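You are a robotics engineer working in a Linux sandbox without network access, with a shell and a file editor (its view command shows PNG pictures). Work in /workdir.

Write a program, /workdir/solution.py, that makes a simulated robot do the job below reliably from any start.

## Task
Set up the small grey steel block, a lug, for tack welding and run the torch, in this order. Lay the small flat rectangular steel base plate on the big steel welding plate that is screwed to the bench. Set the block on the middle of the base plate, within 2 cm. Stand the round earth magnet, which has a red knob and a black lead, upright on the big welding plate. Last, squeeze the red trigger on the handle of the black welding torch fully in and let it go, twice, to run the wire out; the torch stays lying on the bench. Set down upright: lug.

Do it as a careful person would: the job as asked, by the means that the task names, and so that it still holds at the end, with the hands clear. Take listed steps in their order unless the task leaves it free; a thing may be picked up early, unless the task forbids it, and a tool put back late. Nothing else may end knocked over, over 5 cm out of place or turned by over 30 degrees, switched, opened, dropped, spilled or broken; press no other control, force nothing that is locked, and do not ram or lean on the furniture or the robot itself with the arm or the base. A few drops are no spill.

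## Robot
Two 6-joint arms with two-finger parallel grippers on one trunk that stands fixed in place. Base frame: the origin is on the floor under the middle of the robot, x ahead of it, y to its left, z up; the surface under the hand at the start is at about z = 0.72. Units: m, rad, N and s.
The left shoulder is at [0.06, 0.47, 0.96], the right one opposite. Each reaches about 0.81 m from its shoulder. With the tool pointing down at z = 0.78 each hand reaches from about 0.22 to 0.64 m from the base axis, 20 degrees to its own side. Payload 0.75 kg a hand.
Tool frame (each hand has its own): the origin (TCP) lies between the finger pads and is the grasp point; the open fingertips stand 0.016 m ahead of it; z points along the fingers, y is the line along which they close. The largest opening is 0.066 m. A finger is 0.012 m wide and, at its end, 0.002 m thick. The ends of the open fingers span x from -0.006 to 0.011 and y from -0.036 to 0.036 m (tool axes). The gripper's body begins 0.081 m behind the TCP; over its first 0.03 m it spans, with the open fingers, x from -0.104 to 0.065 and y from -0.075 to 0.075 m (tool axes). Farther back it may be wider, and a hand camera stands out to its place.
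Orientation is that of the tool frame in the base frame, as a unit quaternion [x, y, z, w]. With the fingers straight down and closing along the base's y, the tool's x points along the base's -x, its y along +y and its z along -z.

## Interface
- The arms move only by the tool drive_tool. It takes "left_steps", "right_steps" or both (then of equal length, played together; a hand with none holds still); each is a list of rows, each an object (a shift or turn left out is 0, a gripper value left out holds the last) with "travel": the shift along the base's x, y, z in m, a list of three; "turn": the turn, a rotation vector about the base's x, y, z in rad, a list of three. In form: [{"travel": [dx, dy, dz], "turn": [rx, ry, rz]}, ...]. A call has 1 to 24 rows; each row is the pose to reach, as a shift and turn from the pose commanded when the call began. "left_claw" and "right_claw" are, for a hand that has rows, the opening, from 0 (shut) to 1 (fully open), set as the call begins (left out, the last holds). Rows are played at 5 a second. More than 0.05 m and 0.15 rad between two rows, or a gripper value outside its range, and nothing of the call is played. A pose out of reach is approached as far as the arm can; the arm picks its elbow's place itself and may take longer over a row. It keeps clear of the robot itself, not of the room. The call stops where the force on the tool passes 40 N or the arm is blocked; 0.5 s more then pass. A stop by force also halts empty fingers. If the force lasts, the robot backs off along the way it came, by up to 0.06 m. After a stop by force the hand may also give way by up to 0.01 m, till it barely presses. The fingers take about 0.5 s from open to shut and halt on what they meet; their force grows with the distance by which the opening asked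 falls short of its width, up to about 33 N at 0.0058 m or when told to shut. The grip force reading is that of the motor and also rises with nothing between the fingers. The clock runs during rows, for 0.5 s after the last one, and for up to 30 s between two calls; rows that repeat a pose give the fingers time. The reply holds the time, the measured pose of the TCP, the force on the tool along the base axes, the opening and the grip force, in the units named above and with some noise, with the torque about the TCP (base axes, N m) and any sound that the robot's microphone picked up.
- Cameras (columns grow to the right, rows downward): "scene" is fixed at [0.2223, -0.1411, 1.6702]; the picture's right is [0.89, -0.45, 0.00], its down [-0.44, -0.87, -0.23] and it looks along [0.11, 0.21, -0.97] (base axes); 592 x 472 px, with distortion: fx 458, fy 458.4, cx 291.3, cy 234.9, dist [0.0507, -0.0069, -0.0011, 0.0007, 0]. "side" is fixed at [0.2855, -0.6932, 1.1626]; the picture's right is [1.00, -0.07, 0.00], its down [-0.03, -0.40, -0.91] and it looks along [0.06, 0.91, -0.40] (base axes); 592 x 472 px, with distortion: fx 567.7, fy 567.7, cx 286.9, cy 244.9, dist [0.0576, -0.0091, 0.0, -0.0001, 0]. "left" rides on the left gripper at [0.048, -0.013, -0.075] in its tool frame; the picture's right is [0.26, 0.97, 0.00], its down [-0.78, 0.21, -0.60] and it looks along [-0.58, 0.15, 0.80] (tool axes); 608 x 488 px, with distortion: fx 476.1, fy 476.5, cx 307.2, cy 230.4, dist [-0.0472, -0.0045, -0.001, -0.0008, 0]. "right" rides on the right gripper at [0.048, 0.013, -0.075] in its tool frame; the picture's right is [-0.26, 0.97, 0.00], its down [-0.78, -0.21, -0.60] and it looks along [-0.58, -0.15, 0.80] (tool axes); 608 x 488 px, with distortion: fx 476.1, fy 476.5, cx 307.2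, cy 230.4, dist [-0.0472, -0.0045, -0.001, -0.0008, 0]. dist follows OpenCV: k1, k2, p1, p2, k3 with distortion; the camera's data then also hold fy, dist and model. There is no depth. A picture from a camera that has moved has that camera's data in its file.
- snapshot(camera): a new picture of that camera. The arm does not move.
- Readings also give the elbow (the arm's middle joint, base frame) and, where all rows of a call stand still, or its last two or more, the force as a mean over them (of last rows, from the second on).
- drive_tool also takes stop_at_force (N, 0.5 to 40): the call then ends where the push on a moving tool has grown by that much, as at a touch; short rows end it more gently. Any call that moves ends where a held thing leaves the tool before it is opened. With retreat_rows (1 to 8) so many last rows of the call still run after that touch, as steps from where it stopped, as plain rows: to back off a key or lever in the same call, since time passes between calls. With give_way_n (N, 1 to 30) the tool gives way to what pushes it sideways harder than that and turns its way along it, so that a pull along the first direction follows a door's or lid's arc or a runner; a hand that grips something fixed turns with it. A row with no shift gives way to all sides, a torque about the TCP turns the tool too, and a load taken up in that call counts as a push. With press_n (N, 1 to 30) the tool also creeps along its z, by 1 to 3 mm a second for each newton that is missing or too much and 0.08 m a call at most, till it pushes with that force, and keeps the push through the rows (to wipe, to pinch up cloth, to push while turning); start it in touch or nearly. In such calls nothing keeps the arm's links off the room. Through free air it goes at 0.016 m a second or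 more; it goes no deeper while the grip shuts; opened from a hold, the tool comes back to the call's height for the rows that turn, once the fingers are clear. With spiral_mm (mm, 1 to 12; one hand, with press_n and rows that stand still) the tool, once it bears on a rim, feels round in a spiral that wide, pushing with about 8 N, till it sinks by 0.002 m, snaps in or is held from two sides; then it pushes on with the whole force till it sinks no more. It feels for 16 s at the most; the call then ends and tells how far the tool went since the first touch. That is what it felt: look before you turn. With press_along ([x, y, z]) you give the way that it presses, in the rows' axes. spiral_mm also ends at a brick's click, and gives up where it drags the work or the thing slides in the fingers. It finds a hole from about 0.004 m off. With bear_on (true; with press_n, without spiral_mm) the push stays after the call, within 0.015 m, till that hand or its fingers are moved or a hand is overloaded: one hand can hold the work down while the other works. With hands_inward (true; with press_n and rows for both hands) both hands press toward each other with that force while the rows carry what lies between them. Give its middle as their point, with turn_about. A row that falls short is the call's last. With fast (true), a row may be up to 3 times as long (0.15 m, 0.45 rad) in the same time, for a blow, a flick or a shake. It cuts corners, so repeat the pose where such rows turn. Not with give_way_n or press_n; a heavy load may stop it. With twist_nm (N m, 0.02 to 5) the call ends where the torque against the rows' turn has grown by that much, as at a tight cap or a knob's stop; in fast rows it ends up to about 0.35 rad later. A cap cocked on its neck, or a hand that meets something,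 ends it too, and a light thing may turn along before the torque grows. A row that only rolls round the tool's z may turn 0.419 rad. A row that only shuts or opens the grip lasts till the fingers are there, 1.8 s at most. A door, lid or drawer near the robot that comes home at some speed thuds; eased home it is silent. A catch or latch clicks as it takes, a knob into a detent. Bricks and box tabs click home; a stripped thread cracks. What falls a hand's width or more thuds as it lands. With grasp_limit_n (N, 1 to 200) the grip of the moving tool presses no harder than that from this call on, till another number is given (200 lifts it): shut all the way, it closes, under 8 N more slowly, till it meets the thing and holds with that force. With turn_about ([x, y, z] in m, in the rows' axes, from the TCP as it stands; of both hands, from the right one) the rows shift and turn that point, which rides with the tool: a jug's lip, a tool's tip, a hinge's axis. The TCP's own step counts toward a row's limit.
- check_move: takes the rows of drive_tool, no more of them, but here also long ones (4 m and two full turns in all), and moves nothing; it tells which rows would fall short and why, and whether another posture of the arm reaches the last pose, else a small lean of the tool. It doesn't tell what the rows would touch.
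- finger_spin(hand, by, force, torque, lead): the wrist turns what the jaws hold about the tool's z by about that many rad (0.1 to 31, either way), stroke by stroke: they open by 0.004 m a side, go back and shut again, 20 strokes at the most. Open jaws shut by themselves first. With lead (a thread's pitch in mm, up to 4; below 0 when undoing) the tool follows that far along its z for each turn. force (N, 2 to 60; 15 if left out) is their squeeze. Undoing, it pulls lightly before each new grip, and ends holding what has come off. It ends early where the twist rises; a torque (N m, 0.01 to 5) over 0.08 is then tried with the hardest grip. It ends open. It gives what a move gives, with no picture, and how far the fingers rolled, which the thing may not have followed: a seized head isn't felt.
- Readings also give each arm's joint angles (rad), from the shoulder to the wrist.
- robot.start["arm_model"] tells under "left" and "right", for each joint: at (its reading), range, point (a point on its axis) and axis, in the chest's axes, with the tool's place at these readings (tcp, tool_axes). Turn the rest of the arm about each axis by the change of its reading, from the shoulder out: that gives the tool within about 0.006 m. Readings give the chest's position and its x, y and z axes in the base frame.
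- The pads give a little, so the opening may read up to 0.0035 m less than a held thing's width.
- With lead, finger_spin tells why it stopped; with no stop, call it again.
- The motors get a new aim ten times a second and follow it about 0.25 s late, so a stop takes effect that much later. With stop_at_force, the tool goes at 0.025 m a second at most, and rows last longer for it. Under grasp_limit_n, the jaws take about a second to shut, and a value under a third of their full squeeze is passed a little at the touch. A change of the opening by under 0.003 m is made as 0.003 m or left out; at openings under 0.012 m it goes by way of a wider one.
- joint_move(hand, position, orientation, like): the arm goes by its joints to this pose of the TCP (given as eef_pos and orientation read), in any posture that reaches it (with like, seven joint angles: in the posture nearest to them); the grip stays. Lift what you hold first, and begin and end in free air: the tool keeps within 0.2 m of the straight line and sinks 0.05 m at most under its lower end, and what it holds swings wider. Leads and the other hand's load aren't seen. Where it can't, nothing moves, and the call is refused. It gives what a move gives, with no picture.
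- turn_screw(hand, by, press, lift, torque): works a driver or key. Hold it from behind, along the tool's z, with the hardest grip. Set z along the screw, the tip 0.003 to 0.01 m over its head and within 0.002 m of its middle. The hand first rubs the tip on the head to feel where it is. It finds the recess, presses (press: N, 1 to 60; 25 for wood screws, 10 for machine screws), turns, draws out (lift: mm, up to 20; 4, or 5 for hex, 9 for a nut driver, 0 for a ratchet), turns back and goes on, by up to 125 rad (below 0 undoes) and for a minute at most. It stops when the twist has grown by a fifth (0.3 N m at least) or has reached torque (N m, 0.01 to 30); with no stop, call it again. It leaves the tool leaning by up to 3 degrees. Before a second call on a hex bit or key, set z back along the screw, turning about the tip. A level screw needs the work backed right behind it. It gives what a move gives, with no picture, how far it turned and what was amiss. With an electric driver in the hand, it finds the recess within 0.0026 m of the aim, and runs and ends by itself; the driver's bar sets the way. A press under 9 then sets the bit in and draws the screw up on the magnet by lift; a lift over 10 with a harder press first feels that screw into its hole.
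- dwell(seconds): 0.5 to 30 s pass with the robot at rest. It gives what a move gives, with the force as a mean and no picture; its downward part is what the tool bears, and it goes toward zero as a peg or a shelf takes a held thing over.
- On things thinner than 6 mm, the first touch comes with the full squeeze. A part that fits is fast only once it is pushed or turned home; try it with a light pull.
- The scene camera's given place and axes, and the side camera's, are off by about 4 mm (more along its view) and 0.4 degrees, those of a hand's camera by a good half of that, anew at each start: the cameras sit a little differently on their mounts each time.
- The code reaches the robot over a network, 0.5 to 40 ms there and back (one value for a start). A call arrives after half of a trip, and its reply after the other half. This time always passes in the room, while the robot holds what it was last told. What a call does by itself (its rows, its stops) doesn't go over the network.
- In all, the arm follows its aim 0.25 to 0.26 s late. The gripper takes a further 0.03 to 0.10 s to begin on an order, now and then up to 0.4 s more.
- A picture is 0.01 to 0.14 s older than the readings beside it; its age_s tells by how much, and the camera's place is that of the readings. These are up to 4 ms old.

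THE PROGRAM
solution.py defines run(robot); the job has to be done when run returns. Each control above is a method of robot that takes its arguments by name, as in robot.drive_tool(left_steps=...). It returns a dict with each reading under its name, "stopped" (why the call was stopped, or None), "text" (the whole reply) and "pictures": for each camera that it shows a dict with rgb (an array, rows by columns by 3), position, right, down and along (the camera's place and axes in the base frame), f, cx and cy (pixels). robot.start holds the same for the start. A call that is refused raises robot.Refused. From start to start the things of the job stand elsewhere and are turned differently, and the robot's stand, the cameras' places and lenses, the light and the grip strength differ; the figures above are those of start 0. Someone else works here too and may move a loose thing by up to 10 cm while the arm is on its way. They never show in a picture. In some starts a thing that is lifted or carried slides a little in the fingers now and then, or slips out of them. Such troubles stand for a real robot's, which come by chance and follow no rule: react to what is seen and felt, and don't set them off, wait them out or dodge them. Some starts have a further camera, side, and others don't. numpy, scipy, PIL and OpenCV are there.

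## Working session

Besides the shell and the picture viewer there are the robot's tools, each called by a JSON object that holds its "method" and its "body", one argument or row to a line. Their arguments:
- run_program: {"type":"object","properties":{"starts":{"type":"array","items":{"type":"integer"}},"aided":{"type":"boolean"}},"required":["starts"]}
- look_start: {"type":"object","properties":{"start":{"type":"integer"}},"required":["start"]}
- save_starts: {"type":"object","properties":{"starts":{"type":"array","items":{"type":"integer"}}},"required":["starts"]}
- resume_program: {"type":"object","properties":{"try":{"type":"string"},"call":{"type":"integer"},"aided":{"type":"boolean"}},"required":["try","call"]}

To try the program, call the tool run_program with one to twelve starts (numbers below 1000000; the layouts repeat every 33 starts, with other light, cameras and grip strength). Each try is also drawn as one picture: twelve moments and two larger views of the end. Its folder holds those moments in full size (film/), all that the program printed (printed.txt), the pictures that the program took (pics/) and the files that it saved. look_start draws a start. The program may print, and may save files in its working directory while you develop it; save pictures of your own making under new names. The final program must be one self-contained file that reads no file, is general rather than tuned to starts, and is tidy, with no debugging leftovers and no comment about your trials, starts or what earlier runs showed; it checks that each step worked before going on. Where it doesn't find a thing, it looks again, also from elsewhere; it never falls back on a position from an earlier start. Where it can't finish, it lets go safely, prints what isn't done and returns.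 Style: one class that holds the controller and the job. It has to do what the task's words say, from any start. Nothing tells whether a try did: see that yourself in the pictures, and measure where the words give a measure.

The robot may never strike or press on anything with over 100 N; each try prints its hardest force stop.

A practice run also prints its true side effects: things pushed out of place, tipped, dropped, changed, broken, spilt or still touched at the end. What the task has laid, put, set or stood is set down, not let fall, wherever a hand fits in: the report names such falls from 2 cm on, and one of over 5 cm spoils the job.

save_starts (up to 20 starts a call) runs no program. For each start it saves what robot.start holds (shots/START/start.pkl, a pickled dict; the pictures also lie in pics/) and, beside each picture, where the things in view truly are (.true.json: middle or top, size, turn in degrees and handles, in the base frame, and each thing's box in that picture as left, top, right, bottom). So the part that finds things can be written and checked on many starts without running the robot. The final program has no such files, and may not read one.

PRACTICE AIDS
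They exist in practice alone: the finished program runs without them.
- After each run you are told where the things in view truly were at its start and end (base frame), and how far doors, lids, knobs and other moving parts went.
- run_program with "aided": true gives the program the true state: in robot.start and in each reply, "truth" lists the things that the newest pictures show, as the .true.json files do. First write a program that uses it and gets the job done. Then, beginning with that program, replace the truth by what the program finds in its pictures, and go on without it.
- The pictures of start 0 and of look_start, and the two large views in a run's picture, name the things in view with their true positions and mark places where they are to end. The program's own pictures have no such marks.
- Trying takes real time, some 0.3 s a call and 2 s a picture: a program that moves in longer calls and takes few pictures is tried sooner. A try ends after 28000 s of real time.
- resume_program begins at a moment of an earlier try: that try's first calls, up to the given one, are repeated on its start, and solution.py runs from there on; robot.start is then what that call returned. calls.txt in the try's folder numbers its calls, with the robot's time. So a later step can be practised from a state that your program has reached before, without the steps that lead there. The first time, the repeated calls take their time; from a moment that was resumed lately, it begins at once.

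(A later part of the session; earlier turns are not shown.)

```bash
cd /workdir/dev; cat p2.py
```

```text
# ---------------------------------------------------------------- arms and planning

HANDS = ("left", "right")
SHOULDER = {"left": np.array([0.06, 0.47, 0.96]), "right": np.array([0.06, -0.47, 0.96])}
UPPER_ARM, FOREARM, WRIST = 0.3059, 0.300, 0.1997
JOINT_LOW = np.array([-2.6, -2.8, 0.65, -2.6, 0.25, -2.95])
JOINT_HIGH = np.array([2.6, -0.21, 2.75, 2.6, 2.1, 2.95])
LIFT, ELBOW = 1, 2   # the joints that raise the upper arm and bend the elbow
STRETCHED = 1.25     # an elbow that is bent less than this
PARKED = {"left": np.array([0.0, 0.21, 0.97, -1.8, 0.0]),
          "right": np.array([0.0, -0.21, 0.97, 1.8, 0.0])}

# Boxes to keep clear of, as x, y and z ranges: the robot's platform in the base frame; the
# grinder, its rest, post and buttons, the pot, the welder and the hand tools from the middle
# of the welding plate (x to the right along it, y away from the robot); the torch in its frame.
PLATFORM = ((-0.3, 0.18), (-0.6, 0.6), (0.78, 0.84))
FIXTURES = (((0.365, 0.62), (0.035, 0.35), (0, 0.19)),
            ((0.363, 0.43), (-0.02, 0.035), (0.1, 0.115)),
            ((0.425, 0.438), (0.008, 0.025), (0, 0.11)),
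            ((0.46, 0.545), (0.0, 0.045), (0, 0.065)),
            ((0.25, 0.36), (0.17, 0.28), (0, 0.105)),
            ((0.73, 1.1), (-0.04, 0.4), (0, 0.28)),
            ((-0.36, -0.22), (-0.16, 0.11), (0, 0.04)),
            ((0.0, 0.16), (0.18, 0.26), (0, 0.04)))
TORCH = (((-0.04, 0.12), (-0.021, 0.021), (0, 0.03)),
         ((-0.11, -0.04), (-0.005, 0.015), (0, 0.022)),
         ((-0.19, -0.11), (-0.075, 0.015), (0, 0.022)))

GAPS = (0.004, -0.001, -0.006)   # to those boxes; the smaller ones use up their safety margin

YAWS = np.radians(np.arange(0, 360, 10))
LEANS = np.radians(np.arange(-30, 51, 10))
STAGES = corners(np.arange(0.28, 0.62, 0.03), np.arange(-0.2, 0.25, 0.03), (BENCH_Z,))
LOOKOUTS = corners((0.28, 0.5), np.linspace(-0.4, 0.4, 5), (BENCH_Z,))
MIDDLE = np.array([0.35, 0, BENCH_Z])   # of the bench within reach
PLATE_SPOTS = corners(np.linspace(-0.15, 0.15, 4), (-0.1, 0, 0.1), (WELDING_PLATE[2],))


def tool_axes(poses):
    return about(2, poses[..., 3]) @ about(1, np.pi - poses[..., 4])


def joint_angles(hand, place, axes):
    """Waist, shoulder, elbow, forearm roll, wrist pitch and wrist roll for these tool poses."""
    reach = place - WRIST * axes[..., 2] - SHOULDER[hand]
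    span = np.linalg.norm(reach, axis=-1)
    waist, rise = np.arctan2(reach[..., 1], reach[..., 0]), np.arcsin(reach[..., 2] / span)
    upper, fore = (np.arccos(np.clip((a * a + span ** 2 - b * b) / (2 * a * span), -1, 1))
                   for a, b in ((UPPER_ARM, FOREARM), (FOREARM, UPPER_ARM)))
    w = about(1, rise - fore) @ about(2, -waist) @ axes @ about(1, -np.pi / 2)
    return np.stack([waist, -rise - upper, upper + fore, np.arctan2(w[..., 1, 0], -w[..., 2, 0]),
                     np.arccos(np.clip(w[..., 0, 0], -1, 1)),
                     np.arctan2(w[..., 0, 1], w[..., 0, 2])], -1)


def tool_pose(hand, q):
    """The tool's place and axes at these joint angles."""
    upper = about(2, q[..., 0]) @ about(1, q[..., 1])
    fore = upper @ about(1, q[..., 2])
    axes = (fore @ about(0, q[..., 3]) @ about(1, q[..., 4]) @ about(0, q[..., 5])
            @ about(1, np.pi / 2))
    return (SHOULDER[hand] + UPPER_ARM * upper[..., 0] + FOREARM * fore[..., 0]
            + WRIST * axes[..., 2]), axes


def step_between(hand, start, end):
    """The tool's shift and turn from one set of joint angles to another."""
    (origin, place), (before, after) = tool_pose(hand, np.array([start, end]))
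    return place - origin, Rotation.from_matrix(after @ before.T).as_rotvec()


def friction_lag(q, stickiness):
    """How far each joint trails its order; the shoulder's lag grows with the wrist's reach."""
    reach = UPPER_ARM * np.cos(q[LIFT]) + FOREARM * np.cos(q[LIFT] + q[ELBOW])
    return np.array([0.002, stickiness * max(reach, 0.25), 0.0065, 0.001, 0.002, 0.002])


def pose_of(place, axes):
    yaw = np.arctan2(-axes[0, 1], axes[1, 1])
    return np.r_[place, yaw, np.arctan2(axes[:2, 2] @ [np.cos(yaw), np.sin(yaw)], -axes[2, 2])]


def backed(pose, distance, aside=0.0):
    """The pose drawn back along the fingers, and shifted toward the camera's side."""
    moved = np.array(pose, float)
    moved[..., :3] += tool_axes(moved) @ np.array([aside, 0, -distance])
    return moved


def raised(pose, height):
    return pose + np.array([0, 0, height, 0, 0])


def path_through(hand, stops, stride):
    """Poses a stride apart from stop to stop, ending gently.

    The wrist swings round the shoulder, so the arm is nowhere more stretched than at a stop.
    """
    stops = np.array(stops, float)
    offset = backed(stops, WRIST)[:, :2] - SHOULDER[hand][:2]
    bearing = np.arctan2(offset[:, 1], offset[:, 0])
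    polar = np.c_[np.hypot(*offset.T), bearing, stops[:, 2], wrap(stops[:, 3] - bearing), stops[:, 4]]
    rows = []
    for a, b in zip(polar, polar[1:]):
        d = b - a
        shift = np.linalg.norm([d[0], d[1] * max(a[0], b[0]), d[2]])
        turn = np.hypot(d[1] + d[3], d[4])
        count = int(np.ceil(max(shift / stride, turn / 0.12, 1e-6)))
        rows += [a + d * (k + 1) / count for k in range(count)]
    rows.insert(-1, b - 0.3 * d / count)
    radius, bearing, z, yaw, lean = np.array(rows).T
    path = np.c_[radius * np.cos(bearing), radius * np.sin(bearing), z, yaw + bearing, lean]
    path[:, :2] += SHOULDER[hand][:2] + WRIST * tool_axes(path)[:, :2, 2]
    return path


def in_turns(start, end, bend):
    """Steps between two sets of joint angles, each with the joint that moves alone, if any.

    In a stretched arm the friction of shoulder and elbow together reads as a force that would
    stop it. So they move in turns, with the shoulder always on the raised side of the way
    and the elbow going by no more than `bend` at a time. With no `bend` they move together.
    """
    if not bend or min(start[ELBOW], end[ELBOW]) > STRETCHED:
        return [(end, None)]
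    way = np.linspace(start, end, 2 + int(abs(end - start)[ELBOW] / bend))
    rising, steps = end[LIFT] < start[LIFT], []
    for a, b in zip(way, way[1:]):
        middle = np.array(a if rising else b)
        middle[LIFT] = min(a[LIFT], b[LIFT])
        steps += zip((middle, b), (LIFT, ELBOW) if rising else (ELBOW, LIFT))
    return steps


def gripper_balls(hand):
    """Balls (x, y, z, radius) in the tool frame that cover the gripper; the fingers come first."""
    fingers = [(0.003, side * y, z, r) for side in (-1, 1) for y, z, r in
               ((0.034, 0.011, 0.005), (0.038, -0.005, 0.01), (0.042, -0.025, 0.016),
                (0.049, -0.055, 0.025))]
    rail = [(0, y, -0.088, 0.022) for y in (-0.058, -0.02, 0.02, 0.058)]
    camera = (0.052, -0.013 if hand == "left" else 0.013, -0.082, 0.02)
    body = [(-0.095, 0, -0.112, 0.03), (-0.055, 0, -0.115, 0.032)]
    return np.array(fingers + rail + [camera] + body + [(0, 0, z, 0.04) for z in (-0.13, -0.2)])


def extent(thing):
    """The thing as an obstacle: its frame and its box."""
    length, width, height = thing.size
    return thing, ((-length / 2, length / 2), (-width / 2, width / 2), (0, height))


def higher_than(level, obstacles):
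    return [(frame, box) for frame, box in obstacles if frame.foot[2] + box[2][1] > level + 0.003]


def distance_to(obstacles, points):
    """How far each point is from the nearest obstacle."""
    nearest = np.ones(np.shape(points)[:-1])
    for frame, box in obstacles:
        low, high = np.array(box).T
        local = to_local(frame, points)
        nearest = np.minimum(nearest, np.linalg.norm(local - np.clip(local, low, high), axis=-1))
    return nearest


def awkwardness(hand, poses, obstacles, load=np.zeros((0, 4)), least_gap=GAPS[0]):
    """The cost of each pose: it rises near a joint's limit or an obstacle, and is infinite there."""
    axes = tool_axes(poses)
    q = joint_angles(hand, poses[..., :3], axes)
    margin = np.minimum(q - JOINT_LOW, JOINT_HIGH - q)
    cost = np.where(margin.min(-1) > 0, (np.clip(1 - margin / 0.4, 0, 1) ** 2).sum(-1), np.inf)
    cost += 8 * np.maximum(STRETCHED - q[..., ELBOW], 0) ** 2
    possible = np.isfinite(cost)
    balls = np.vstack([gripper_balls(hand), load])
    centres = poses[possible][:, None, :3] + balls[:, :3] @ axes[possible].swapaxes(1, 2)
    gaps = distance_to(obstacles, centres) - balls[:, 3]
    over_bench = (centres[..., 2] - balls[:, 3] - BENCH_Z)[:, 8:len(balls) - len(load)]
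    gap = np.minimum(gaps.min(1), over_bench.min(1))
    cost[possible] += np.where(gap > least_gap, 3 * np.maximum(1 - gap / 0.025, 0) ** 2, np.inf)
    return cost


def grip_of(size):
    """How a thing is held: how far ahead of the TCP and how high on it, the turns of the hand
    against its length that fit with their costs, and the cost of leaning."""
    turns = np.full(len(YAWS), np.inf)
    if size == MAGNET:
        return 0.004, 0.037, np.zeros(len(YAWS)), 1.0
    turns[::18] = 0
    if size == BASE_PLATE:
        return 0.014, 0.002, turns, 8.0
    if size == TORCH_HANDLE:
        return 0.012, 0.015, turns, 3.0
    if size == LUG_FALLEN[0]:
        return 0.012, 0.011, np.roll(turns, 9), 0.5
    if size == LUG_FALLEN[1]:
        return 0.012, 0.022, turns, 0.5
    turns[9::18] = 0.5
    return 0.007, 0.023, turns, 2.0


def grasp_pose(size, foot, yaw, lean):
    """The hand's pose on a thing that stands at foot; the last three may be arrays."""
    depth, height = grip_of(size)[:2]
    angles = np.stack(np.broadcast_arrays(foot[..., 0], yaw, lean)[1:], -1)
    axes = about(2, angles[..., 0]) @ about(1, np.pi - angles[..., 1])
    lift = height + (0.005 * np.abs(np.sin(angles[..., 1:])) if size == BASE_PLATE else 0)
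    return np.concatenate([foot + lift * UP - axes @ np.array([0.004, 0, depth]), angles], -1)


def grasp_costs(hand, size, feet, yaws, room):
    """The cost of holding a thing at each foot, by yaw and lean of the hand.

    `room` holds the obstacles, the gap to them, and the poses at which things have gone wrong.
    """
    feet = np.reshape(feet, (-1, 1, 1, 3))
    obstacles = higher_than(feet[..., 2].max(), room.obstacles)
    poses = grasp_pose(size, feet, yaws[:, None], LEANS)
    cost = awkwardness(hand, poses, obstacles, least_gap=room.gap) + grip_of(size)[3] * LEANS ** 2
    possible = np.isfinite(cost)
    cost[possible] += 0.3 * awkwardness(hand, backed(poses[possible], 0.05), obstacles,
                                        least_gap=room.gap)
    for failed_hand, failed in room.failures:
        apart = wrap(poses - failed) / [0.018, 0.018, 0.018, 0.6, 0.4]
        cost += 1.5 * (failed_hand == hand) * np.exp(-(apart ** 2).sum(-1))
    return cost


def place_costs(hand, size, feet, room, erect):
    """The cost of setting a thing down at each foot, by yaw and by the lean at which it was taken.

    A fallen lug is stood up by taking it at the least lean and setting it down at the greatest.
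    """
    cost = grasp_costs(hand, LUG if erect else size, feet, YAWS, room)
    return np.where(LEANS == LEANS[0], cost[..., -1:], np.inf) if erect else cost


def best_transfer(thing, feet, prices, room, erect=False):
    """The easiest way to take a thing and set it down at one of these feet.

    `prices` is the cost of the thing ending at each foot with each of YAWS.
    """
    turn_costs = grip_of(thing.size)[2]
    best = SimpleNamespace(cost=np.inf)
    for hand in HANDS:
        picks = grasp_costs(hand, thing.size, thing.foot, thing.yaw + YAWS, room)[0]
        picks = picks + turn_costs[:, None]
        places = place_costs(hand, thing.size, feet, room, erect)
        for turn, lean in np.argwhere(np.isfinite(picks)):
            swing = np.abs(wrap(YAWS - thing.yaw - YAWS[turn]))
            total = picks[turn, lean] + places[..., lean] + np.roll(prices, turn, 1) + 0.2 * swing
            spot, yaw = np.unravel_index(total.argmin(), total.shape)
            if total[spot, yaw] < best.cost:
                goal = thing_at(feet[spot], feet[spot][2], YAWS[yaw] - YAWS[turn],
                                LUG if erect else thing.size)
                best = SimpleNamespace(cost=total[spot, yaw], hand=hand, goal=goal, turn=YAWS[turn],
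                                       lean=LEANS[lean], last_lean=LEANS[-1 if erect else lean])
    return best


def onward_costs(size, stages, feet, prices, room, erect):
    """What it costs to bring a thing on to one of these feet from each stage and each of YAWS."""
    turn_costs = grip_of(size)[2]
    onward = np.full((len(stages), len(YAWS)), np.inf)
    for hand in HANDS:
        places = place_costs(hand, size, feet, room, erect) + prices.min(1)[:, None, None]
        whole = (grasp_costs(hand, size, stages, YAWS, room) + places.min((0, 1))).min(-1)
        for turn in np.flatnonzero(np.isfinite(turn_costs)):
            onward = np.minimum(onward, np.roll(whole, -turn, 1) + turn_costs[turn])
    return onward


def best_route(hand, start, goal, obstacles, load=np.zeros((0, 4))):
    """The stops from start to goal: up, across and down, as low as the obstacles let it be.

    A load is kept above the higher of its two places, and may be drawn back as it is lifted.
    """
    heights, behind = (0, 0.015, 0.035, 0.06, 0.1, 0.16), -np.r_[about(2, start[3])[:, 0], 0, 0]
    least = 0.03 + np.maximum([goal[2] - start[2], start[2] - goal[2]], 0) if len(load) else (0, 0)
    routes, climb = [], 30 if len(load) else 8
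    for up, down, back in itertools.product(heights, heights, (0, 0.05, 0.09) if len(load) else (0,)):
        stops = [start, raised(start, least[0] + up) + back * behind,
                 raised(goal, least[1] + down), goal]
        path = path_through(hand, stops, 0.015)
        away = np.minimum(*(np.linalg.norm(path[:, :3] - end[:3], axis=1) for end in (start, goal)))
        cost = np.where(away > 0.03, awkwardness(hand, path, obstacles, load),
                        awkwardness(hand, path, obstacles))
        worst = np.sort(np.minimum(cost, 30))[-5:].mean()
        routes.append((worst + climb * (up + down) + 3 * back, stops))
    return min(routes, key=lambda route: route[0])[1][1:]
```

```bash
cd /workdir/dev; sed -n 312,340p p3.py; echo ------; cat dbg0.py; echo -----; cat sb.sh; cat tr.py; cat ov2.py
```

```text
        centre, radius = ((0.42, 0), 0.55) if spot is None else (spot, 0.25)
        levels = (BENCH_Z,) if kind == LUG else (BENCH_Z, PLATE_Z)
        sizes = LUGS if kind == LUG and self.failures else (kind,)
        doubted = [pose[:2] for _, pose in self.failures if spot is None]
        found = []
        for size, level in itertools.product(sizes, levels):
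            for score, thing in find_things(view, size, level, centre, radius):
                over_plate = distance_to([extent(self.plate)], thing.foot) < 1e-6
                if (over_plate == on_steel(thing) and thing.foot[0] > PLATFORM[0][1]
                        and distance_to(known, thing.foot + 0.02 * UP) > 0.005):
                    doubts = sum(np.linalg.norm(xy - thing.foot[:2]) < 0.02 for xy in doubted)
                    found.append((score - 0.1 * (size != kind) - 0.05 * min(doubts, 2), thing))
        return likeliest(found, 0.58 if kind == BASE_PLATE else 0.5)

    def fixed_view(self, camera):
        view = self.look(camera)
        hide(view, corners(*PLATFORM), 2)
        return view

    def further_views(self, near):
        """The side camera's view, then the hands' from over the bench, each with its spot."""
        if "side" in self.robot.start["pictures"]:
            yield self.fixed_view("side"), None
        for spot in nearest_first(LOOKOUTS, near):
            for hand in self.visits(spot, 0.28, 1):
                yield self.look(hand), spot

    def guesses(self, kind):
        """Places at which to look for a thing that the scene camera does not show."""
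------


import pickle, time, traceback, builtins
TR=open('trace.txt','w')
def print(*a,**k):
    builtins.print(*a,file=TR,flush=True)
    if not str(a[0]).startswith(('  ','SURVEY','PLAN','Setback','DRAG')): builtins.print(*[str(x)[-300:] for x in a])
np.set_printoptions(suppress=True, precision=1, linewidth=200)
LOG=[]; JL=[]
TN={BASE_PLATE:'steel base plate',LUG:'steel lug',MAGNET:'earth magnet',TORCH_HANDLE:'torch trigger'}
def fmt(t): return f'({t.foot[0]*1000:.1f},{t.foot[1]*1000:.1f},{t.foot[2]*1000:.0f}) {np.degrees(t.yaw):.1f}'
def fp(p): return f'({p[0]*1000:.1f},{p[1]*1000:.1f},{p[2]*1000:.1f}) {np.degrees(p[3]):.1f} {np.degrees(p[4]):.1f}'
def pack(view): return SimpleNamespace(**{**vars(view),'rgb':view.rgb.astype(np.uint8),'usable':view.usable.copy()})
class Spy:
    def __init__(s,robot): s.r=robot; s.start=robot.start; s.Refused=robot.Refused; s.T={}; s.n=0; s.up(robot.start)
    def up(s,r):
        t=r.get('truth')
        if t:
            for x in (t['things'] if isinstance(t,dict) else t): s.T[x['name']]=x
        return r
    def __getattr__(s,k):
        def f(**kw):
            s.n+=1
            return s.up(getattr(s.r,k)(**kw))
        return f
_fit=fit_thing
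def fit_thing(view,thing,pivot,spread,reaches,*a,**k):
    r=_fit(view,thing,pivot,spread,reaches,*a,**k); LAST['fit']=r
    return r
LAST={}
class Dbg(Job):
    def truth(self,kind):
        t=self.robot.T[TN[kind]]; c=np.array(t['centre'])
        if kind==TORCH_HANDLE:
            y=np.arctan2(t['axis'][1],t['axis'][0])-np.pi/2
            return thing_at(c+about(2,y)@[0,.016,0],BENCH_Z,y,kind)
        return thing_at(c,t['foot_top_z'][0],np.radians(t['yaw']),kind)
    def drive(self,hand,stops,**k):
        a=self.arms[hand]
        try: super().drive(hand,stops,**k)
        finally:
            e=self.pose(hand)-stops[-1]
            print(f"  #{self.robot.n} t{self.reading['clock']} {hand[0]} to {fp(stops[-1])} err {e[:3]*1000} {np.degrees(wrap(e[3:]))} F{np.round(self.reading[hand+'_contact_force'])} w{self.width(hand)*1000:.1f}",'touch' if k.get('touching') else round(a.stickiness*1000))
    def set_fingers(self,hand,o,*a,**k):
        w=super().set_fingers(hand,o,*a,**k); print(f"  #{self.robot.n} fingers {o} w {w*1000:.1f} grip {self.reading[hand+'_grip_force']} at {fp(self.pose(hand))}",self.reading.get('heard')); return w
    def look(self,camera):
        v=super().look(camera)
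        LOG.append(dict(n=self.robot.n,cam=camera,view=pack(v),T=dict(self.robot.T),things=dict(self.things),plate=self.plate,pose=self.true_pose(camera) if camera in HANDS else None))
        return v
    def sight(self,hand,thing,radius):
        LAST['fit']=None; r=super().sight(hand,thing,radius)
        LOG[-1].update(thing=thing,radius=radius); f=LAST['fit']; a=self.arms[hand]
        print(f"  #{self.robot.n} sight {thing.size} {fmt(thing)} ->",r and f"{fmt(r)} {r.size if r.size!=thing.size else ''}",f and f"share {f[3]:.2f}",f"tilt {np.degrees(Rotation.from_matrix(a.tilt).as_rotvec())} rise {a.rise*1000:.1f} mount {a.mount_share:.2f}")
        return r
    def identify(self,kind,view,spot=None):
        r=super().identify(kind,view,spot); c=sorted(LAST['found'],key=lambda x:-x[0])
        b=[x for x in c if np.linalg.norm(x[1].foot-c[0][1].foot)>.03]
        print(f"SURVEY #{self.robot.n} {TN[kind]} {'' if spot is None else spot[:2]*1000}",r and fmt(r),f"{c[0][0] if c else 0:.2f}/{b[0][0] if b else 0:.2f}",b and fmt(b[0][1]))
        return r
    def inspect(self,t):
        r=super().inspect(t); b=self.things.get(BASE_PLATE); print('SURVEY inspect',fmt(t),r and (fmt(r),r.size,b and to_local(b,r.foot)[:2]*1000)); return r
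    def transfer(self,kind,plan):
        print(f"PLAN {TN[kind]} {plan.hand} cost {plan.cost:.1f} turn {np.degrees(plan.turn):.0f} lean {np.degrees(plan.lean):.0f} goal {fmt(plan.goal)}")
        super().transfer(kind,plan)
    def drag(self,*a):
        print('DRAG'); return super().drag(*a)
    def slide(self,hand,start,shift):
        print('PLAN slide',hand,shift*1000); super().slide(hand,start,shift)
_lik=likeliest
def likeliest(found,least):
    LAST['found']=found; return _lik(found,least)
def run(robot):
    t0=time.time(); J=Dbg(Spy(robot))
    try: J.work()
    except Exception: print(traceback.format_exc())
    pickle.dump(LOG,open('log.pkl','wb')); print('real',round(time.time()-t0),'calls',J.robot.n,'clock',J.reading['clock'])
-----
for d in /workdir/runs/$1_*; do s=$(basename $d); echo "=== $s"; python /workdir/dev/tr.py $s | cut -c1-130 | sed -E 's/steel |earth //; s/ goal.*//; s/tilt.*Setback//; s/PLAN //; s/ cost//; s/turn //; s/lean //; s/the hand does not see.*/unseen/' | awk '/^ /{printf "\n%s\n",$0;next}{printf "%s; ",$0}END{print ""}' | grep -v '^$'; done
"""python tr.py RUN from to : compact trace"""
import re,glob,sys
exec(''.join(open('/workdir/dev/'+f).read() for f in ('p1.py','p1b.py','p2.py')))
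f=sorted(glob.glob(f'/workdir/runs/{sys.argv[1]}*/trace.txt'),key=len)[0]; L=open(f).read().split('\n')
def short(l):
    m=re.match(r'  #(\d+) t([\d.]+) (\w) to \(([^)]*)\) (\S+) (\S+) err \[([^]]*)\] \[([^]]*)\] F\[([^]]*)\] w(\S+) (.*)',l)
    if m:
        h='left' if m[3]=='l' else 'right'; g=np.r_[np.array(eval(m[4]))/1000,np.radians([float(m[5]),float(m[6])])]; e=np.array(m[7].split(),float)
        p=g+np.r_[e/1000,np.radians(np.array(m[8].split(),float))]; q=joint_angles(h,p[:3],tool_axes(p)); I=lambda v:','.join(f'{x:.0f}' for x in v)
        return f"{m[1]} {m[3]} {I(g[:3]*1000)} {I(np.degrees(g[3:]))} d{I(e)} F{I(np.array(m[9].split(),float))} e{q[2]:.2f} w{float(m[10]):.0f}"+(' T' if 'touch' in m[11] else '')
    l=re.sub(r'Setback: the \w+ hand stopped in (row \d+) \(\w+ hand\): (.{18}).*',r'!! \1 \2',l)
    l=re.sub(r'sight \([^)]*\)','sight',l); l=re.sub(r'(\d)\.\d(?=[,)])',r'\1',l); l=re.sub(r' mount.*| None$','',l)
    return re.sub(r' +',' ',l).strip()[:130]
if len(sys.argv)==2:
    n=0
    for i,l in enumerate(L):
        if l.startswith(('PLAN','DRAG')): print(short(l))
        elif l.startswith('Setback'): print('   ',short(L[i-1]),short(l))
else:
    n=0
    for l in L:
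        m=re.search(r'#(\d+)',l); n=int(m[1]) if m else n
        if int(sys.argv[2])<=n<=int(sys.argv[3]) and (len(sys.argv)>4 or not l.startswith('SURVEY')): print(short(l))
"""python ov2.py run:n,n run:n ... : hand views with guess (yellow) and the fit (green), whatever its share"""
import ov,sys
from ov import *
ims=[]
for a in sys.argv[1:]:
    run,ns=a.split(':'); L=load(run)
    for e in L:
        if e['n'] in map(int,ns.split(',')):
            v=e['view']; im=bright(v); im[v.usable==0]=im[v.usable==0]*[1,1,.5]; txt=f"{run[-4:]} #{e['n']}"
            if 'thing' in e:
                draw(im,v,e['thing'],(255,255,0)); got=[]; f0=ov.fit_thing
                def spy(*a,**k):
                    got.append(f0(*a,**k)); return got[-1]
                ov.fit_thing=spy; ov.closer_look(v,e['thing'],e['pose'][0],e['radius']); ov.fit_thing=f0
                if got:
                    r=got[-1]; v2=moved_view(v,e['pose'][0],np.r_[0,0,r[2],Rotation.from_matrix(r[1]).as_rotvec()]); draw(im,v2,r[0],(0,255,0)); txt+=f' {r[3]:.2f}'
            cv2.putText(im,txt,(5,470),0,.8,(0,255,255),2); ims.append(im)
sheet(ims[:12],3 if len(ims)<10 else 4,.75 if len(ims)<10 else .6)
```

```bash
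cd /workdir/dev; bash sb.sh 022 2>&1 | cut -c1-200 | head -150
```

```text
=== 022_start14
base plate left 1.8 0 -10; 
    #20 fingers 0.0 w 0.0 grip 24.6 at (263,-69,745) 63.6 -10.9 Setback: the fingers shut to 0.0 m.
base plate right 2.2 0 0; 
    42 r 281,-16,766 70,0 d4,1,12 F0,3,1 e1.19 w0 !! row 24 the held thing lef
base plate left 0.5 0 -10; 
    #63 fingers 0.0 w 0.0 grip 25.4 at (288,-27,746) 69.0 -11.2 Setback: the fingers shut to 0.0 m.
base plate left 0.6 180 10; 
    #97 fingers 0.0 w 0.0 grip 25.4 at (288,-34,746) -111.5 11.2 Setback: the fingers shut to 0.0 m.
base plate left 1.9 0 -10; 
    133 l 539,372,778 70,-10 d-4,-7,1 F10,-1,1 e1.24 w0 !! row 19 the held thing lef
lug left 0.0 0 0; magnet right 10.6 10 50; slide right [-13.7 -68.9 0. 0. 0. ]; magnet right 8.7 0 40; slide right [-159.7 6. 0. 0. 0. ]; magnet right 5.7 190 -20; magnet left 0.4 280 20; slide left [
    345 l 506,182,771 120,-20 d-4,-58,0 F-12,8,-3 e1.22 w31 !! row 6 the force on the t
slide left [ 4.7 58.7 0. 0. 0. ]; 
    365 l 513,172,775 -60,20 d-5,-58,0 F-12,8,-4 e1.15 w31 !! row 5 the force on the t
slide left [ 6.1 58.7 0. 0. 0. ]; 
    395 l 502,174,769 -180,-20 d-7,-57,1 F-12,11,3 e1.15 w31 !! row 7 the force on the t
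slide left [ 5.7 61.9 0. 0. 0. ]; 
    416 l 509,172,774 0,20 d-7,-61,1 F-10,12,-2 e1.09 w31 !! row 6 the force on the t
slide left [11.2 62. 0. 0. 0. ]; 
    440 l 516,172,774 -90,30 d-12,-61,0 F-9,4,-2 e1.12 w31 !! row 6 the force on the t
slide left [11.2 62.1 0. 0. 0. ]; 
    465 l 516,182,773 90,-30 d-12,-60,0 F-9,3,-2 e1.15 w31 !! row 6 the force on the t
slide left [11.2 61.5 0. 0. 0. ]; 
    497 l 499,168,770 -161,-30 d-12,-60,1 F-5,8,-2 e1.12 w38 !! row 8 the force on the t
slide left [11.8 61.8 0. 0. 0. ]; 
    518 l 501,175,771 18,40 d-10,-61,-1 F1,-2,5 e1.17 w31 !! row 1 the force on the t
slide left [14.3 59.8 0. 0. 0. ]; 
    545 l 515,173,775 -30,20 d-15,-58,1 F-8,6,4 e1.23 w31 !! row 8 the force on the t
=== 022_start52
base plate left 1.1 0 -10; 
    19 l 246,-18,780 31,-10 d0,-3,-11 F-2,4,-0 e1.08 w0 !! row 24 the held thing lef
base plate left 2.4 0 -10; lug left 0.7 270 0; magnet right 3.3 10 40; 
    #96 sight (544,-65,720) 0.0 -> None share 0.19 : unseen
magnet right 4.3 70 40; 
    112 r 525,-87,790 70,40 d4,-24,30 F10,8,-1 e1.29 w66 !! row 4 the force on the t
magnet right 4.6 200 -30; 
    141 r 534,-72,799 -159,-30 d2,3,-4 F-9,-8,0 e1.01 w0 !! row 12 the held thing lef
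magnet right 4.6 20 40; 
    #170 sight (583,-60,720) 0.0 -> None share 0.34 : unseen
magnet right 6.6 20 50; 
    232 r 678,-56,763 20,50 d-27,-21,-25 F-1,-3,7 e0.65 w66 Setback: something is in the way of the right hand.
    SURVEY inspect (494,260,740) 80.1 ('(490,261,740) 79.8', (0.04, 0.02, 0.03), array([ 1, -0.5])) Setback: no hand can get at th
    SURVEY inspect (490,261,740) 79.8 ('(492,259,740) 79.3', (0.04, 0.02, 0.03), array([ 2, -0.3])) Setback: no hand can get at th
    SURVEY inspect (492,259,740) 79.3 ('(492,258,740) 79.4', (0.04, 0.02, 0.03), array([ 3, -0.8])) Setback: no hand can get at th
    SURVEY inspect (492,258,740) 79.4 ('(492,259,740) 79.6', (0.04, 0.02, 0.03), array([ 2, -0.4])) Setback: no hand can get at th
    SURVEY inspect (492,259,740) 79.6 ('(495,261,740) 79.4', (0.04, 0.02, 0.03), array([ 3. , -0.3])) Setback: no hand can get at 
    SURVEY inspect (495,261,740) 79.4 ('(492,260,740) 79.7', (0.04, 0.02, 0.03), array([2, 0.2])) Setback: no hand can get at the 
    SURVEY inspect (492,260,740) 79.7 ('(490,261,740) 79.7', (0.04, 0.02, 0.03), array([ 2, -0.3])) Setback: no hand can get at th
    SURVEY inspect (490,261,740) 79.7 ('(494,261,740) 79.1', (0.04, 0.02, 0.03), array([4, 0.3])) Setback: no hand can get at the 
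    SURVEY inspect (494,261,740) 79.1 ('(496,263,740) 78.8', (0.04, 0.02, 0.03), array([4, 0.9])) Setback: no hand can get at the 
    SURVEY inspect (496,263,740) 78.8 ('(494,261,740) 79.5', (0.04, 0.02, 0.03), array([2, 0.1])) Setback: no hand can get at the 
    SURVEY inspect (494,261,740) 79.5 ('(491,263,740) 79.5', (0.04, 0.02, 0.03), array([2, 0.5])) Setback: no hand can get at the 
    SURVEY inspect (491,263,740) 79.5 ('(494,260,740) 80.0', (0.04, 0.02, 0.03), array([ 2, -0.2])) Setback: no hand can get at th
=== 022_start53
base plate left 0.8 0 10; lug left 0.9 180 -20; 
    #46 sight (270,305,720) 137.9 -> None share 0.23 : unseen
lug left 0.9 180 -20; magnet right 11.2 10 50; 
    #88 sight (646,-102,720) 0.0 -> None share 0.42 : unseen
    SURVEY inspect (604,343,740) 21.3 ('(608,346,740) 20.7', (0.04, 0.02, 0.03), array([-3, 0.9])) Setback: no hand can get at the
    SURVEY inspect (608,346,740) 20.7 ('(602,348,740) 19.9', (0.04, 0.02, 0.03), array([-0. , -0.5])) Setback: no hand can get at 
    SURVEY inspect (602,348,740) 19.9 ('(609,340,740) 21.1', (0.04, 0.02, 0.03), array([ 3, -4.8])) Setback: no hand can get at th
    SURVEY inspect (609,340,740) 21.1 ('(608,340,740) 20.8', (0.04, 0.02, 0.03), array([ 2, -4.2])) Setback: no hand can get at th
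    SURVEY inspect (608,340,740) 20.8 ('(604,344,740) 21.2', (0.04, 0.02, 0.03), array([-2, 3.6])) Setback: no hand can get at the
    SURVEY inspect (604,344,740) 21.2 ('(603,344,740) 20.7', (0.04, 0.02, 0.03), array([1, 3.5])) Setback: no hand can get at the 
    SURVEY inspect (603,344,740) 20.7 ('(608,342,740) 21.2', (0.04, 0.02, 0.03), array([-3, 4.6])) Setback: no hand can get at the
    SURVEY inspect (608,342,740) 21.2 ('(601,344,740) 19.4', (0.04, 0.02, 0.03), array([-1, -3.3])) Setback: no hand can get at th
    SURVEY inspect (601,344,740) 19.4 ('(606,339,740) 21.2', (0.04, 0.02, 0.03), array([ 3. , -5.5])) Setback: no hand can get at 
    SURVEY inspect (606,339,740) 21.2 ('(600,344,740) 20.1', (0.04, 0.02, 0.03), array([-2, -3.1])) Setback: no hand can get at th
    SURVEY inspect (600,344,740) 20.1 ('(605,344,740) 20.8', (0.04, 0.02, 0.03), array([-1, 0.6])) Setback: no hand can get at the
    SURVEY inspect (605,344,740) 20.8 ('(603,347,740) 20.1', (0.04, 0.02, 0.03), array([1, 3.2])) Setback: no hand can get at the 
    SURVEY inspect (603,347,740) 20.1 ('(602,351,740) 20.4', (0.04, 0.02, 0.03), array([-0, -3.2])) Setback: no hand can get at th
    SURVEY inspect (602,351,740) 20.4 ('(601,345,740) 20.6', (0.04, 0.02, 0.03), array([-1, -2.3])) Setback: no hand can get at th
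    SURVEY inspect (601,345,740) 20.6 ('(608,346,740) 20.5', (0.04, 0.02, 0.03), array([-1. , 1.1])) Setback: no hand can get at t
    SURVEY inspect (608,346,740) 20.5 ('(605,346,740) 20.5', (0.04, 0.02, 0.03), array([-0, -1.8])) Setback: no hand can get at th
=== 022_start55
DRAG; base plate left 0.1 180 0; 
    34 l 276,30,780 -75,-0 d2,-4,-3 F0,0,1 e1.25 w0 !! row 6 the held thing lef
base plate left 1.5 0 0; lug left 0.6 270 0; magnet right 5.2 350 50; 
=== 022_start56
base plate right 2.5 0 0; base plate left 0.4 180 0; lug left 1.4 180 -30; magnet right 7.3 0 50; 
=== 022_start57
base plate left -0.2 180 0; lug left 0.3 180 0; magnet left 6.7 330 50; 
=== 022_start58
base plate left 2.4 0 -20; lug left 0.6 180 -10; magnet right 6.6 10 50; 
=== 022_start59
base plate right 4.3 180 -10; 
    13 r 264,-111,733 284,-10 d1,-1,5 F-12,-23,24 e1.75 w66 T !! row 1 the force on the t
base plate right 4.9 0 10; base plate left 0.4 180 10; lug left 0.5 180 -10; magnet right 6.4 10 50; 
    144 r 508,65,771 30,51 d6,-7,-2 F2,2,-2 e0.80 w31 T !! row 7 the force on the t
```

```bash
cd /workdir/dev; python tr.py 022_start52 88 260 s | grep -v -E "SURVEY.*(base plate|torch|lug|inspect)" | head -90; ls ../runs/022_start52 ../runs/022_start52/film; cat ../runs/022_start52/printed.txt | tail -20
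```

```text
88 l 484,286,861 280,-10 d-5,0,-8 F-2,2,3 e1.28 w66
#89 sight (490,258,732) 37.5 -> (486,257,732) 40.4 share 0.77 tilt [-0.7 -0.8 0. ] rise -0.1
#90 sight (485,259,740) 80.0 -> (488,259,740) 79.8 share 0.81 tilt [-0.2 -2. -0. ] rise 2.8
PLAN earth magnet right cost 3.3 turn 10 lean 40 goal (457,61,732) 30.0
92 l 0,210,970 -103,0 d5,-2,10 F-2,-12,-0 e1.92 w66
93 r 466,-79,812 10,40 d-6,-3,-14 F-9,-12,7 e1.43 w66
#94 sight (538,-66,720) 0.0 -> (544,-65,720) 0.0 share 1.00 tilt [1.5 1.6 0. ] rise 1.3
95 r 522,-70,790 10,40 d1,-2,-3 F1,2,5 e1.16 w66
#96 sight (544,-65,720) 0.0 -> None share 0.19 tilt [1.5 1.6 0. ] rise 1.3
Setback: the hand does not see the thing as it was.
#97 fingers 1.0 w 65.9 grip 0.1 at (523,-72,786) 9.6 39.8
99 r 485,-78,832 10,40 d2,2,3 F13,13,-8 e1.32 w66
100 r 0,-210,970 103,0 d3,5,14 F-2,13,2 e1.91 w66
SURVEY #101 earth magnet (538,-66,720) 0.0 0.90/0.00 []
104 l 473,276,861 320,-10 d-6,2,-11 F-7,3,2 e1.23 w66
#105 sight (492,258,732) 45.0 -> (487,257,732) 40.7 share 0.95 tilt [-0.1 -0.7 0. ] rise 2.2
#106 sight (487,258,740) 79.8 -> (489,258,740) 79.8 share 0.45 tilt [-0.1 -1.9 -0. ] rise 2.0
PLAN earth magnet right cost 4.3 turn 70 lean 40 goal (457,61,732) 0.0
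108 l 0,210,970 -103,0 d7,-2,9 F-0,-12,-1 e1.94 w66
110 r 513,-135,812 70,40 d2,2,13 F-1,1,20 e1.40 w65
#111 sight (538,-66,720) 0.0 -> (533,-65,720) -0.0 share 0.75 tilt [-0.2 0.6 0. ] rise 4.2
112 r 525,-87,790 70,40 d4,-24,30 F10,8,-1 e1.29 w66
!! row 4 the force on the t
#113 fingers 1.0 w 65.9 grip 0.1 at (529,-111,820) 70.2 41.7
114 r 516,-149,865 70,42 d-0,-1,1 F16,8,-7 e1.42 w66
116 r 0,-210,970 103,0 d3,0,10 F-2,12,1 e1.94 w66
SURVEY #117 earth magnet (538,-66,720) 0.0 0.85/0.00 []
120 l 472,272,861 330,-10 d-5,0,-13 F-11,5,1 e1.20 w66
#121 sight (490,260,732) 45.0 -> (487,257,732) 40.5 share 0.89 tilt [-0.1 -0.5 -0. ] rise 2.5
#122 sight (491,256,740) 79.8 -> (488,258,740) 79.8 share 0.74 tilt [-0.1 -1.9 -0. ] rise 1.6
PLAN earth magnet right cost 4.6 turn 200 lean -30 goal (457,61,732) 20.0
124 l 0,210,970 -103,0 d4,-1,11 F-1,-12,0 e1.94 w66
127 r 514,-75,845 200,-30 d-3,-4,-15 F4,5,5 e1.12 w66
#128 sight (538,-66,720) 0.0 -> (542,-71,720) 0.0 share 1.00 tilt [-0.2 0.2 0. ] rise 2.9
130 r 520,-79,790 200,-30 d-0,-1,-0 F1,-0,4 e1.14 w66
#131 sight (542,-71,720) 0.0 -> (541,-69,720) 0.0 share 0.89 tilt [0.1 0.4 0. ] rise 2.7
133 r 525,-75,779 200,-30 d-1,1,1 F3,3,4 e1.09 w66
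135 r 534,-72,762 200,-30 d-0,-1,-2 F-0,0,5 e1.04 w66
#136 sight (541,-69,720) 0.0 -> (541,-68,720) 0.0 share 0.94 tilt [0.3 0.4 0. ] rise 2.3
137 r 536,-70,758 200,-30 d-2,-2,0 F5,7,4 e1.02 w66
#138 fingers 0.0 w 31.3 grip 29.2 at (534,-72,756) -159.4 -29.7
140 r 534,-72,785 -159,-30 d-0,-3,-12 F-1,-2,-1 e1.03 w31 T
141 r 534,-72,799 -159,-30 d2,3,-4 F-9,-8,0 e1.01 w0
!! row 12 the held thing lef
142 r 536,-70,797 -159,-30 d1,0,1 F-6,-4,-4 e1.00 w0 T
#143 fingers 1.0 w 65.9 grip 0.0 at (537,-68,798) -159.3 -29.9
145 r 509,-79,850 -159,-30 d2,0,-2 F4,4,1 e1.15 w66
148 r 0,-210,970 103,0 d5,2,14 F-2,13,4 e1.88 w66
SURVEY #149 earth magnet (549,-57,720) 0.0 0.81/0.00 []
151 l 468,271,861 340,-10 d-4,0,-8 F-8,4,2 e1.22 w66
#152 sight (490,260,732) 45.0 -> (487,257,732) 40.5 share 0.93 tilt [ 0.1 -0.5 -0. ] rise 2.5
#153 sight (488,258,740) 79.8 -> (489,258,740) 79.6 share 0.46 tilt [ 0.3 -2. 0. ] rise 1.6
PLAN earth magnet right cost 4.6 turn 20 lean 40 goal (457,61,732) 20.0
155 l 0,210,970 -103,0 d5,-2,8 F-1,-14,-0 e1.94 w66
156 r 481,-83,812 20,40 d-7,-3,-13 F-10,-11,7 e1.46 w66
#157 sight (549,-57,720) 0.0 -> (555,-57,720) 0.0 share 0.94 tilt [1.2 1.7 0. ] rise 2.7
158 r 534,-66,790 20,40 d1,-2,-0 F-2,-1,4 e1.17 w66
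#159 sight (555,-57,720) 0.0 -> (583,-60,720) 0.0 share 0.90 tilt [2.3 1.9 0. ] rise 2.3
162 r 569,-65,781 20,40 d-1,-1,-0 F-3,-2,5 e1.01 w66
165 r 582,-61,766 20,40 d6,-1,11 F-4,-4,12 e0.91 w66
167 r 582,-61,766 20,40 d-6,1,-14 F-1,-2,4 e0.91 w66
169 r 582,-61,766 20,40 d3,3,2 F-3,-4,-3 e0.89 w66
#170 sight (583,-60,720) 0.0 -> None share 0.34 tilt [2.3 1.9 0. ] rise 2.3
Setback: the hand does not see the thing as it was.
#171 fingers 1.0 w 65.9 grip 0.5 at (584,-58,768) 20.0 40.4
175 r 548,-71,814 20,40 d-2,2,1 F4,4,2 e1.14 w66
178 r 0,-210,970 103,0 d3,3,14 F-2,12,2 e1.92 w66
SURVEY #179 earth magnet (620,-49,720) 0.0 0.95/0.00 []
181 l 468,271,861 340,-10 d-5,3,-8 F-1,1,4 e1.23 w66
#182 sight (492,260,732) 37.5 -> (487,257,732) 40.5 share 0.93 tilt [ 0.2 -0.5 -0. ] rise 2.3
#183 sight (486,259,740) 79.6 -> (489,257,740) 80.1 share 0.20 tilt [-0.3 -1.8 0. ] rise 1.0
PLAN earth magnet right cost 6.6 turn 20 lean 50 goal (457,61,732) 10.0
185 l 0,210,970 -103,0 d7,-4,7 F-2,-12,-1 e1.93 w66
187 r 544,-78,798 20,50 d-3,-5,-15 F-4,-4,6 e1.32 w66
#188 sight (620,-49,720) 0.0 -> (627,-47,720) -0.0 share 0.87 tilt [1.4 1.5 0. ] rise -0.2
191 r 601,-57,786 20,50 d-1,-3,-7 F-5,-6,6 e0.95 w66
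#192 sight (627,-47,720) -0.0 -> (637,-53,720) 0.0 share 0.72 tilt [2.8 1.9 0. ] rise 1.3
194 r 619,-60,778 20,50 d2,3,6 F-2,-1,6 e0.85 w66
195 r 619,-60,778 20,50 d1,1,3 F0,-1,6 e0.85 w66
196 r 619,-60,778 20,50 d-2,-1,-2 F-8,-10,11 e0.86 w66
199 r 634,-54,765 20,50 d-2,-2,-10 F-14,-14,10 e0.72 w66
200 r 634,-54,765 20,50 d1,-0,-1 F6,6,1 e0.71 w66
#201 sight (637,-53,720) 0.0 -> (678,-56,720) 0.0 share 0.57 tilt [3.7 1.6 0. ] rise 1.3
213 r 678,-56,763 20,50 d-27,-10,-15 F6,7,4 e0.62 w66
222 r 678,-56,763 20,50 d-27,-18,-23 F-5,-5,7 e0.64 w66
232 r 678,-56,763 20,50 d-27,-21,-25 F-1,-3,7 e0.65 w66
Setback: something is in the way of the right hand.
#233 fingers 1.0 w 65.7 grip 0.0 at (650,-77,737) 21.1 47.3
238 r 610,-93,779 21,47 d0,5,6 F13,14,1 e1.03 w66
242 r 0,-210,970 103,0 d6,2,16 F-1,10,1 e1.92 w66
../runs/022_start52:
calls.txt
film
film.png
log.pkl
pics
printed.txt
solution.py
trace.txt

../runs/022_start52/film:
00_0s.png
01_54s.png
02_103s.png
03_171s.png
04_271s.png
05_389s.png
06_527s.png
07_727s.png
08_886s.png
09_1045s.png
10_1161s.png
11_1318s.png
Not done: standing the earth magnet on the welding plate; squeezing the torch's trigger twice.
real 1785 calls 333 clock 1318.2
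```

```bash
cd /workdir/dev; python tr.py 022_start53 78 110 s | grep -v -E "SURVEY.*(base plate|torch|lug|inspect)" | head -40; ls ../runs/022_start53 ../runs/022_start53/pics | head -60
```

```text
78 l 0,210,970 -103,0 d6,1,10 F0,-11,-2 e1.90 w66
SURVEY #79 earth magnet (646,-102,720) 0.0 0.91/0.00 []
81 l 564,395,845 310,10 d-6,-3,-11 F-17,1,1 e1.29 w66
#82 sight (603,348,732) 0.0 -> (600,347,732) 0.1 share 0.56 tilt [-0.3 -0.4 0. ] rise 0.8
#83 sight (603,344,740) 20.0 -> (601,343,740) 21.3 share 0.38 tilt [-0.6 0.2 0. ] rise 3.8
PLAN earth magnet right cost 11.2 turn 10 lean 50 goal (370,10,720) 10.0
85 l 0,210,970 -103,0 d6,1,11 F-2,-13,0 e1.94 w66
87 r 566,-117,798 10,50 d-8,-2,-14 F-12,-8,7 e1.32 w66
#88 sight (646,-102,720) 0.0 -> None share 0.42 tilt [0. 0. 0.] rise 0.0
Setback: the hand does not see the thing as it was.
90 r 0,-210,970 103,0 d6,2,14 F-1,14,0 e1.92 w66
SURVEY #91 earth magnet (747,-109,720) 0.0 1.04/0.00 []
94 l 607,341,864 140,-20 d-6,1,-13 F5,-1,5 e1.14 w66
#95 sight (605,347,732) 172.5 -> (596,342,732) 180.0 share 0.77 tilt [ 0.1 -0.1 0. ] rise 2.0
#96 sight (595,338,740) 21.3 -> (599,341,740) 20.7 share 0.33 tilt [ 0.2 -2.3 0. ] rise 11.0
Setback: no hand can get at the earth magnet.
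99 l 0,210,970 -103,0 d6,-1,13 F-1,-14,0 e1.89 w66
SURVEY #100 earth magnet (748,-109,720) 0.0 1.02/0.00 []
102 l 593,338,863 210,-30 d-6,1,-10 F-16,4,3 e1.28 w66
#103 sight (602,348,732) 172.5 -> (601,341,732) 179.5 share 0.81 tilt [ 0.1 0.3 -0. ] rise 1.2
#104 sight (607,340,740) 20.7 -> (601,342,740) 19.9 share 0.69 tilt [1.5 0.7 0. ] rise 7.5
Setback: no hand can get at the earth magnet.
106 l 0,210,970 -103,0 d7,-1,10 F-2,-13,0 e1.90 w66
SURVEY #107 earth magnet (747,-109,720) 0.0 1.03/0.00 []
110 l 559,364,855 340,0 d-6,1,-8 F3,-1,5 e1.11 w66
../runs/022_start53:
calls.txt
film
film.png
log.pkl
pics
printed.txt
solution.py
trace.txt

../runs/022_start53/pics:
000_left.json
000_left.png
000_right.json
000_right.png
000_scene.json
000_scene.png
000_side.json
000_side.png
009_scene.json
009_scene.png
015_left.json
015_left.png
017_left.json
017_left.png
055_scene.json
055_scene.png
061_left.json
061_left.png
066_left.json
066_left.png
068_left.json
068_left.png
073_scene.json
073_scene.png
076_left.json
076_left.png
081_left.json
081_left.png
085_left.json
085_left.png
087_left.json
087_left.png
107_scene.json
107_scene.png
111_left.json
111_left.png
112_left.json
112_left.png
118_right.json
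118_right.png
121_scene.json
121_scene.png
126_left.json
126_left.png
127_left.json
127_left.png
132_scene.json
132_scene.png
135_left.json
```

```bash
cd /workdir/dev; python ov2.py 022_start52:94,96,111,157,159,170,188,192,201 022_start53:88 && echo ok
```

```text
ok
```

View /workdir/view/a.png

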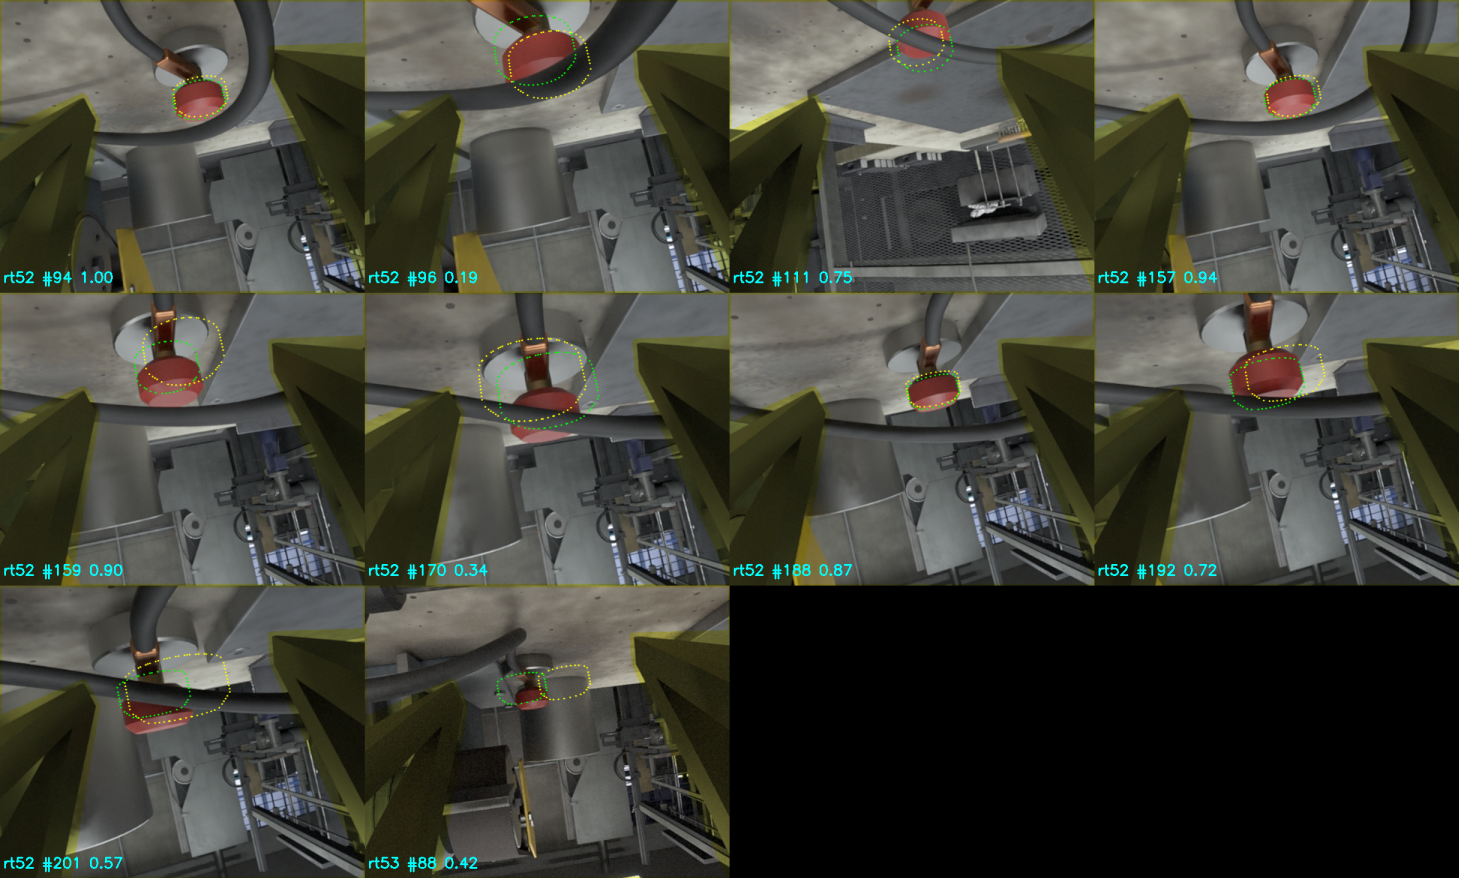

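```bash
cd /workdir/dev; cat > lv.py <<'EOF'
import cv2,numpy as np,glob,sys
rows=[]
for r in sys.argv[1:]:
    d=f'/workdir/runs/{r}/pics/'
    a=cv2.imread(d+'000_scene.png'); b=cv2.imread(d+'000_side.png') if glob.glob(d+'000_side.png') else np.zeros_like(a)
    l=sorted(glob.glob(d+'*_scene.png'))[-1]; c=cv2.imread(l)
    rows.append(np.hstack([a,b,c]))
im=np.vstack(rows); im=(255*(im/255.)**0.75).astype(np.uint8)
cv2.imwrite('/workdir/view/a.png',im)
EOF
python lv.py 022_start52 022_start53 022_start14
```

```text
(no output)
```

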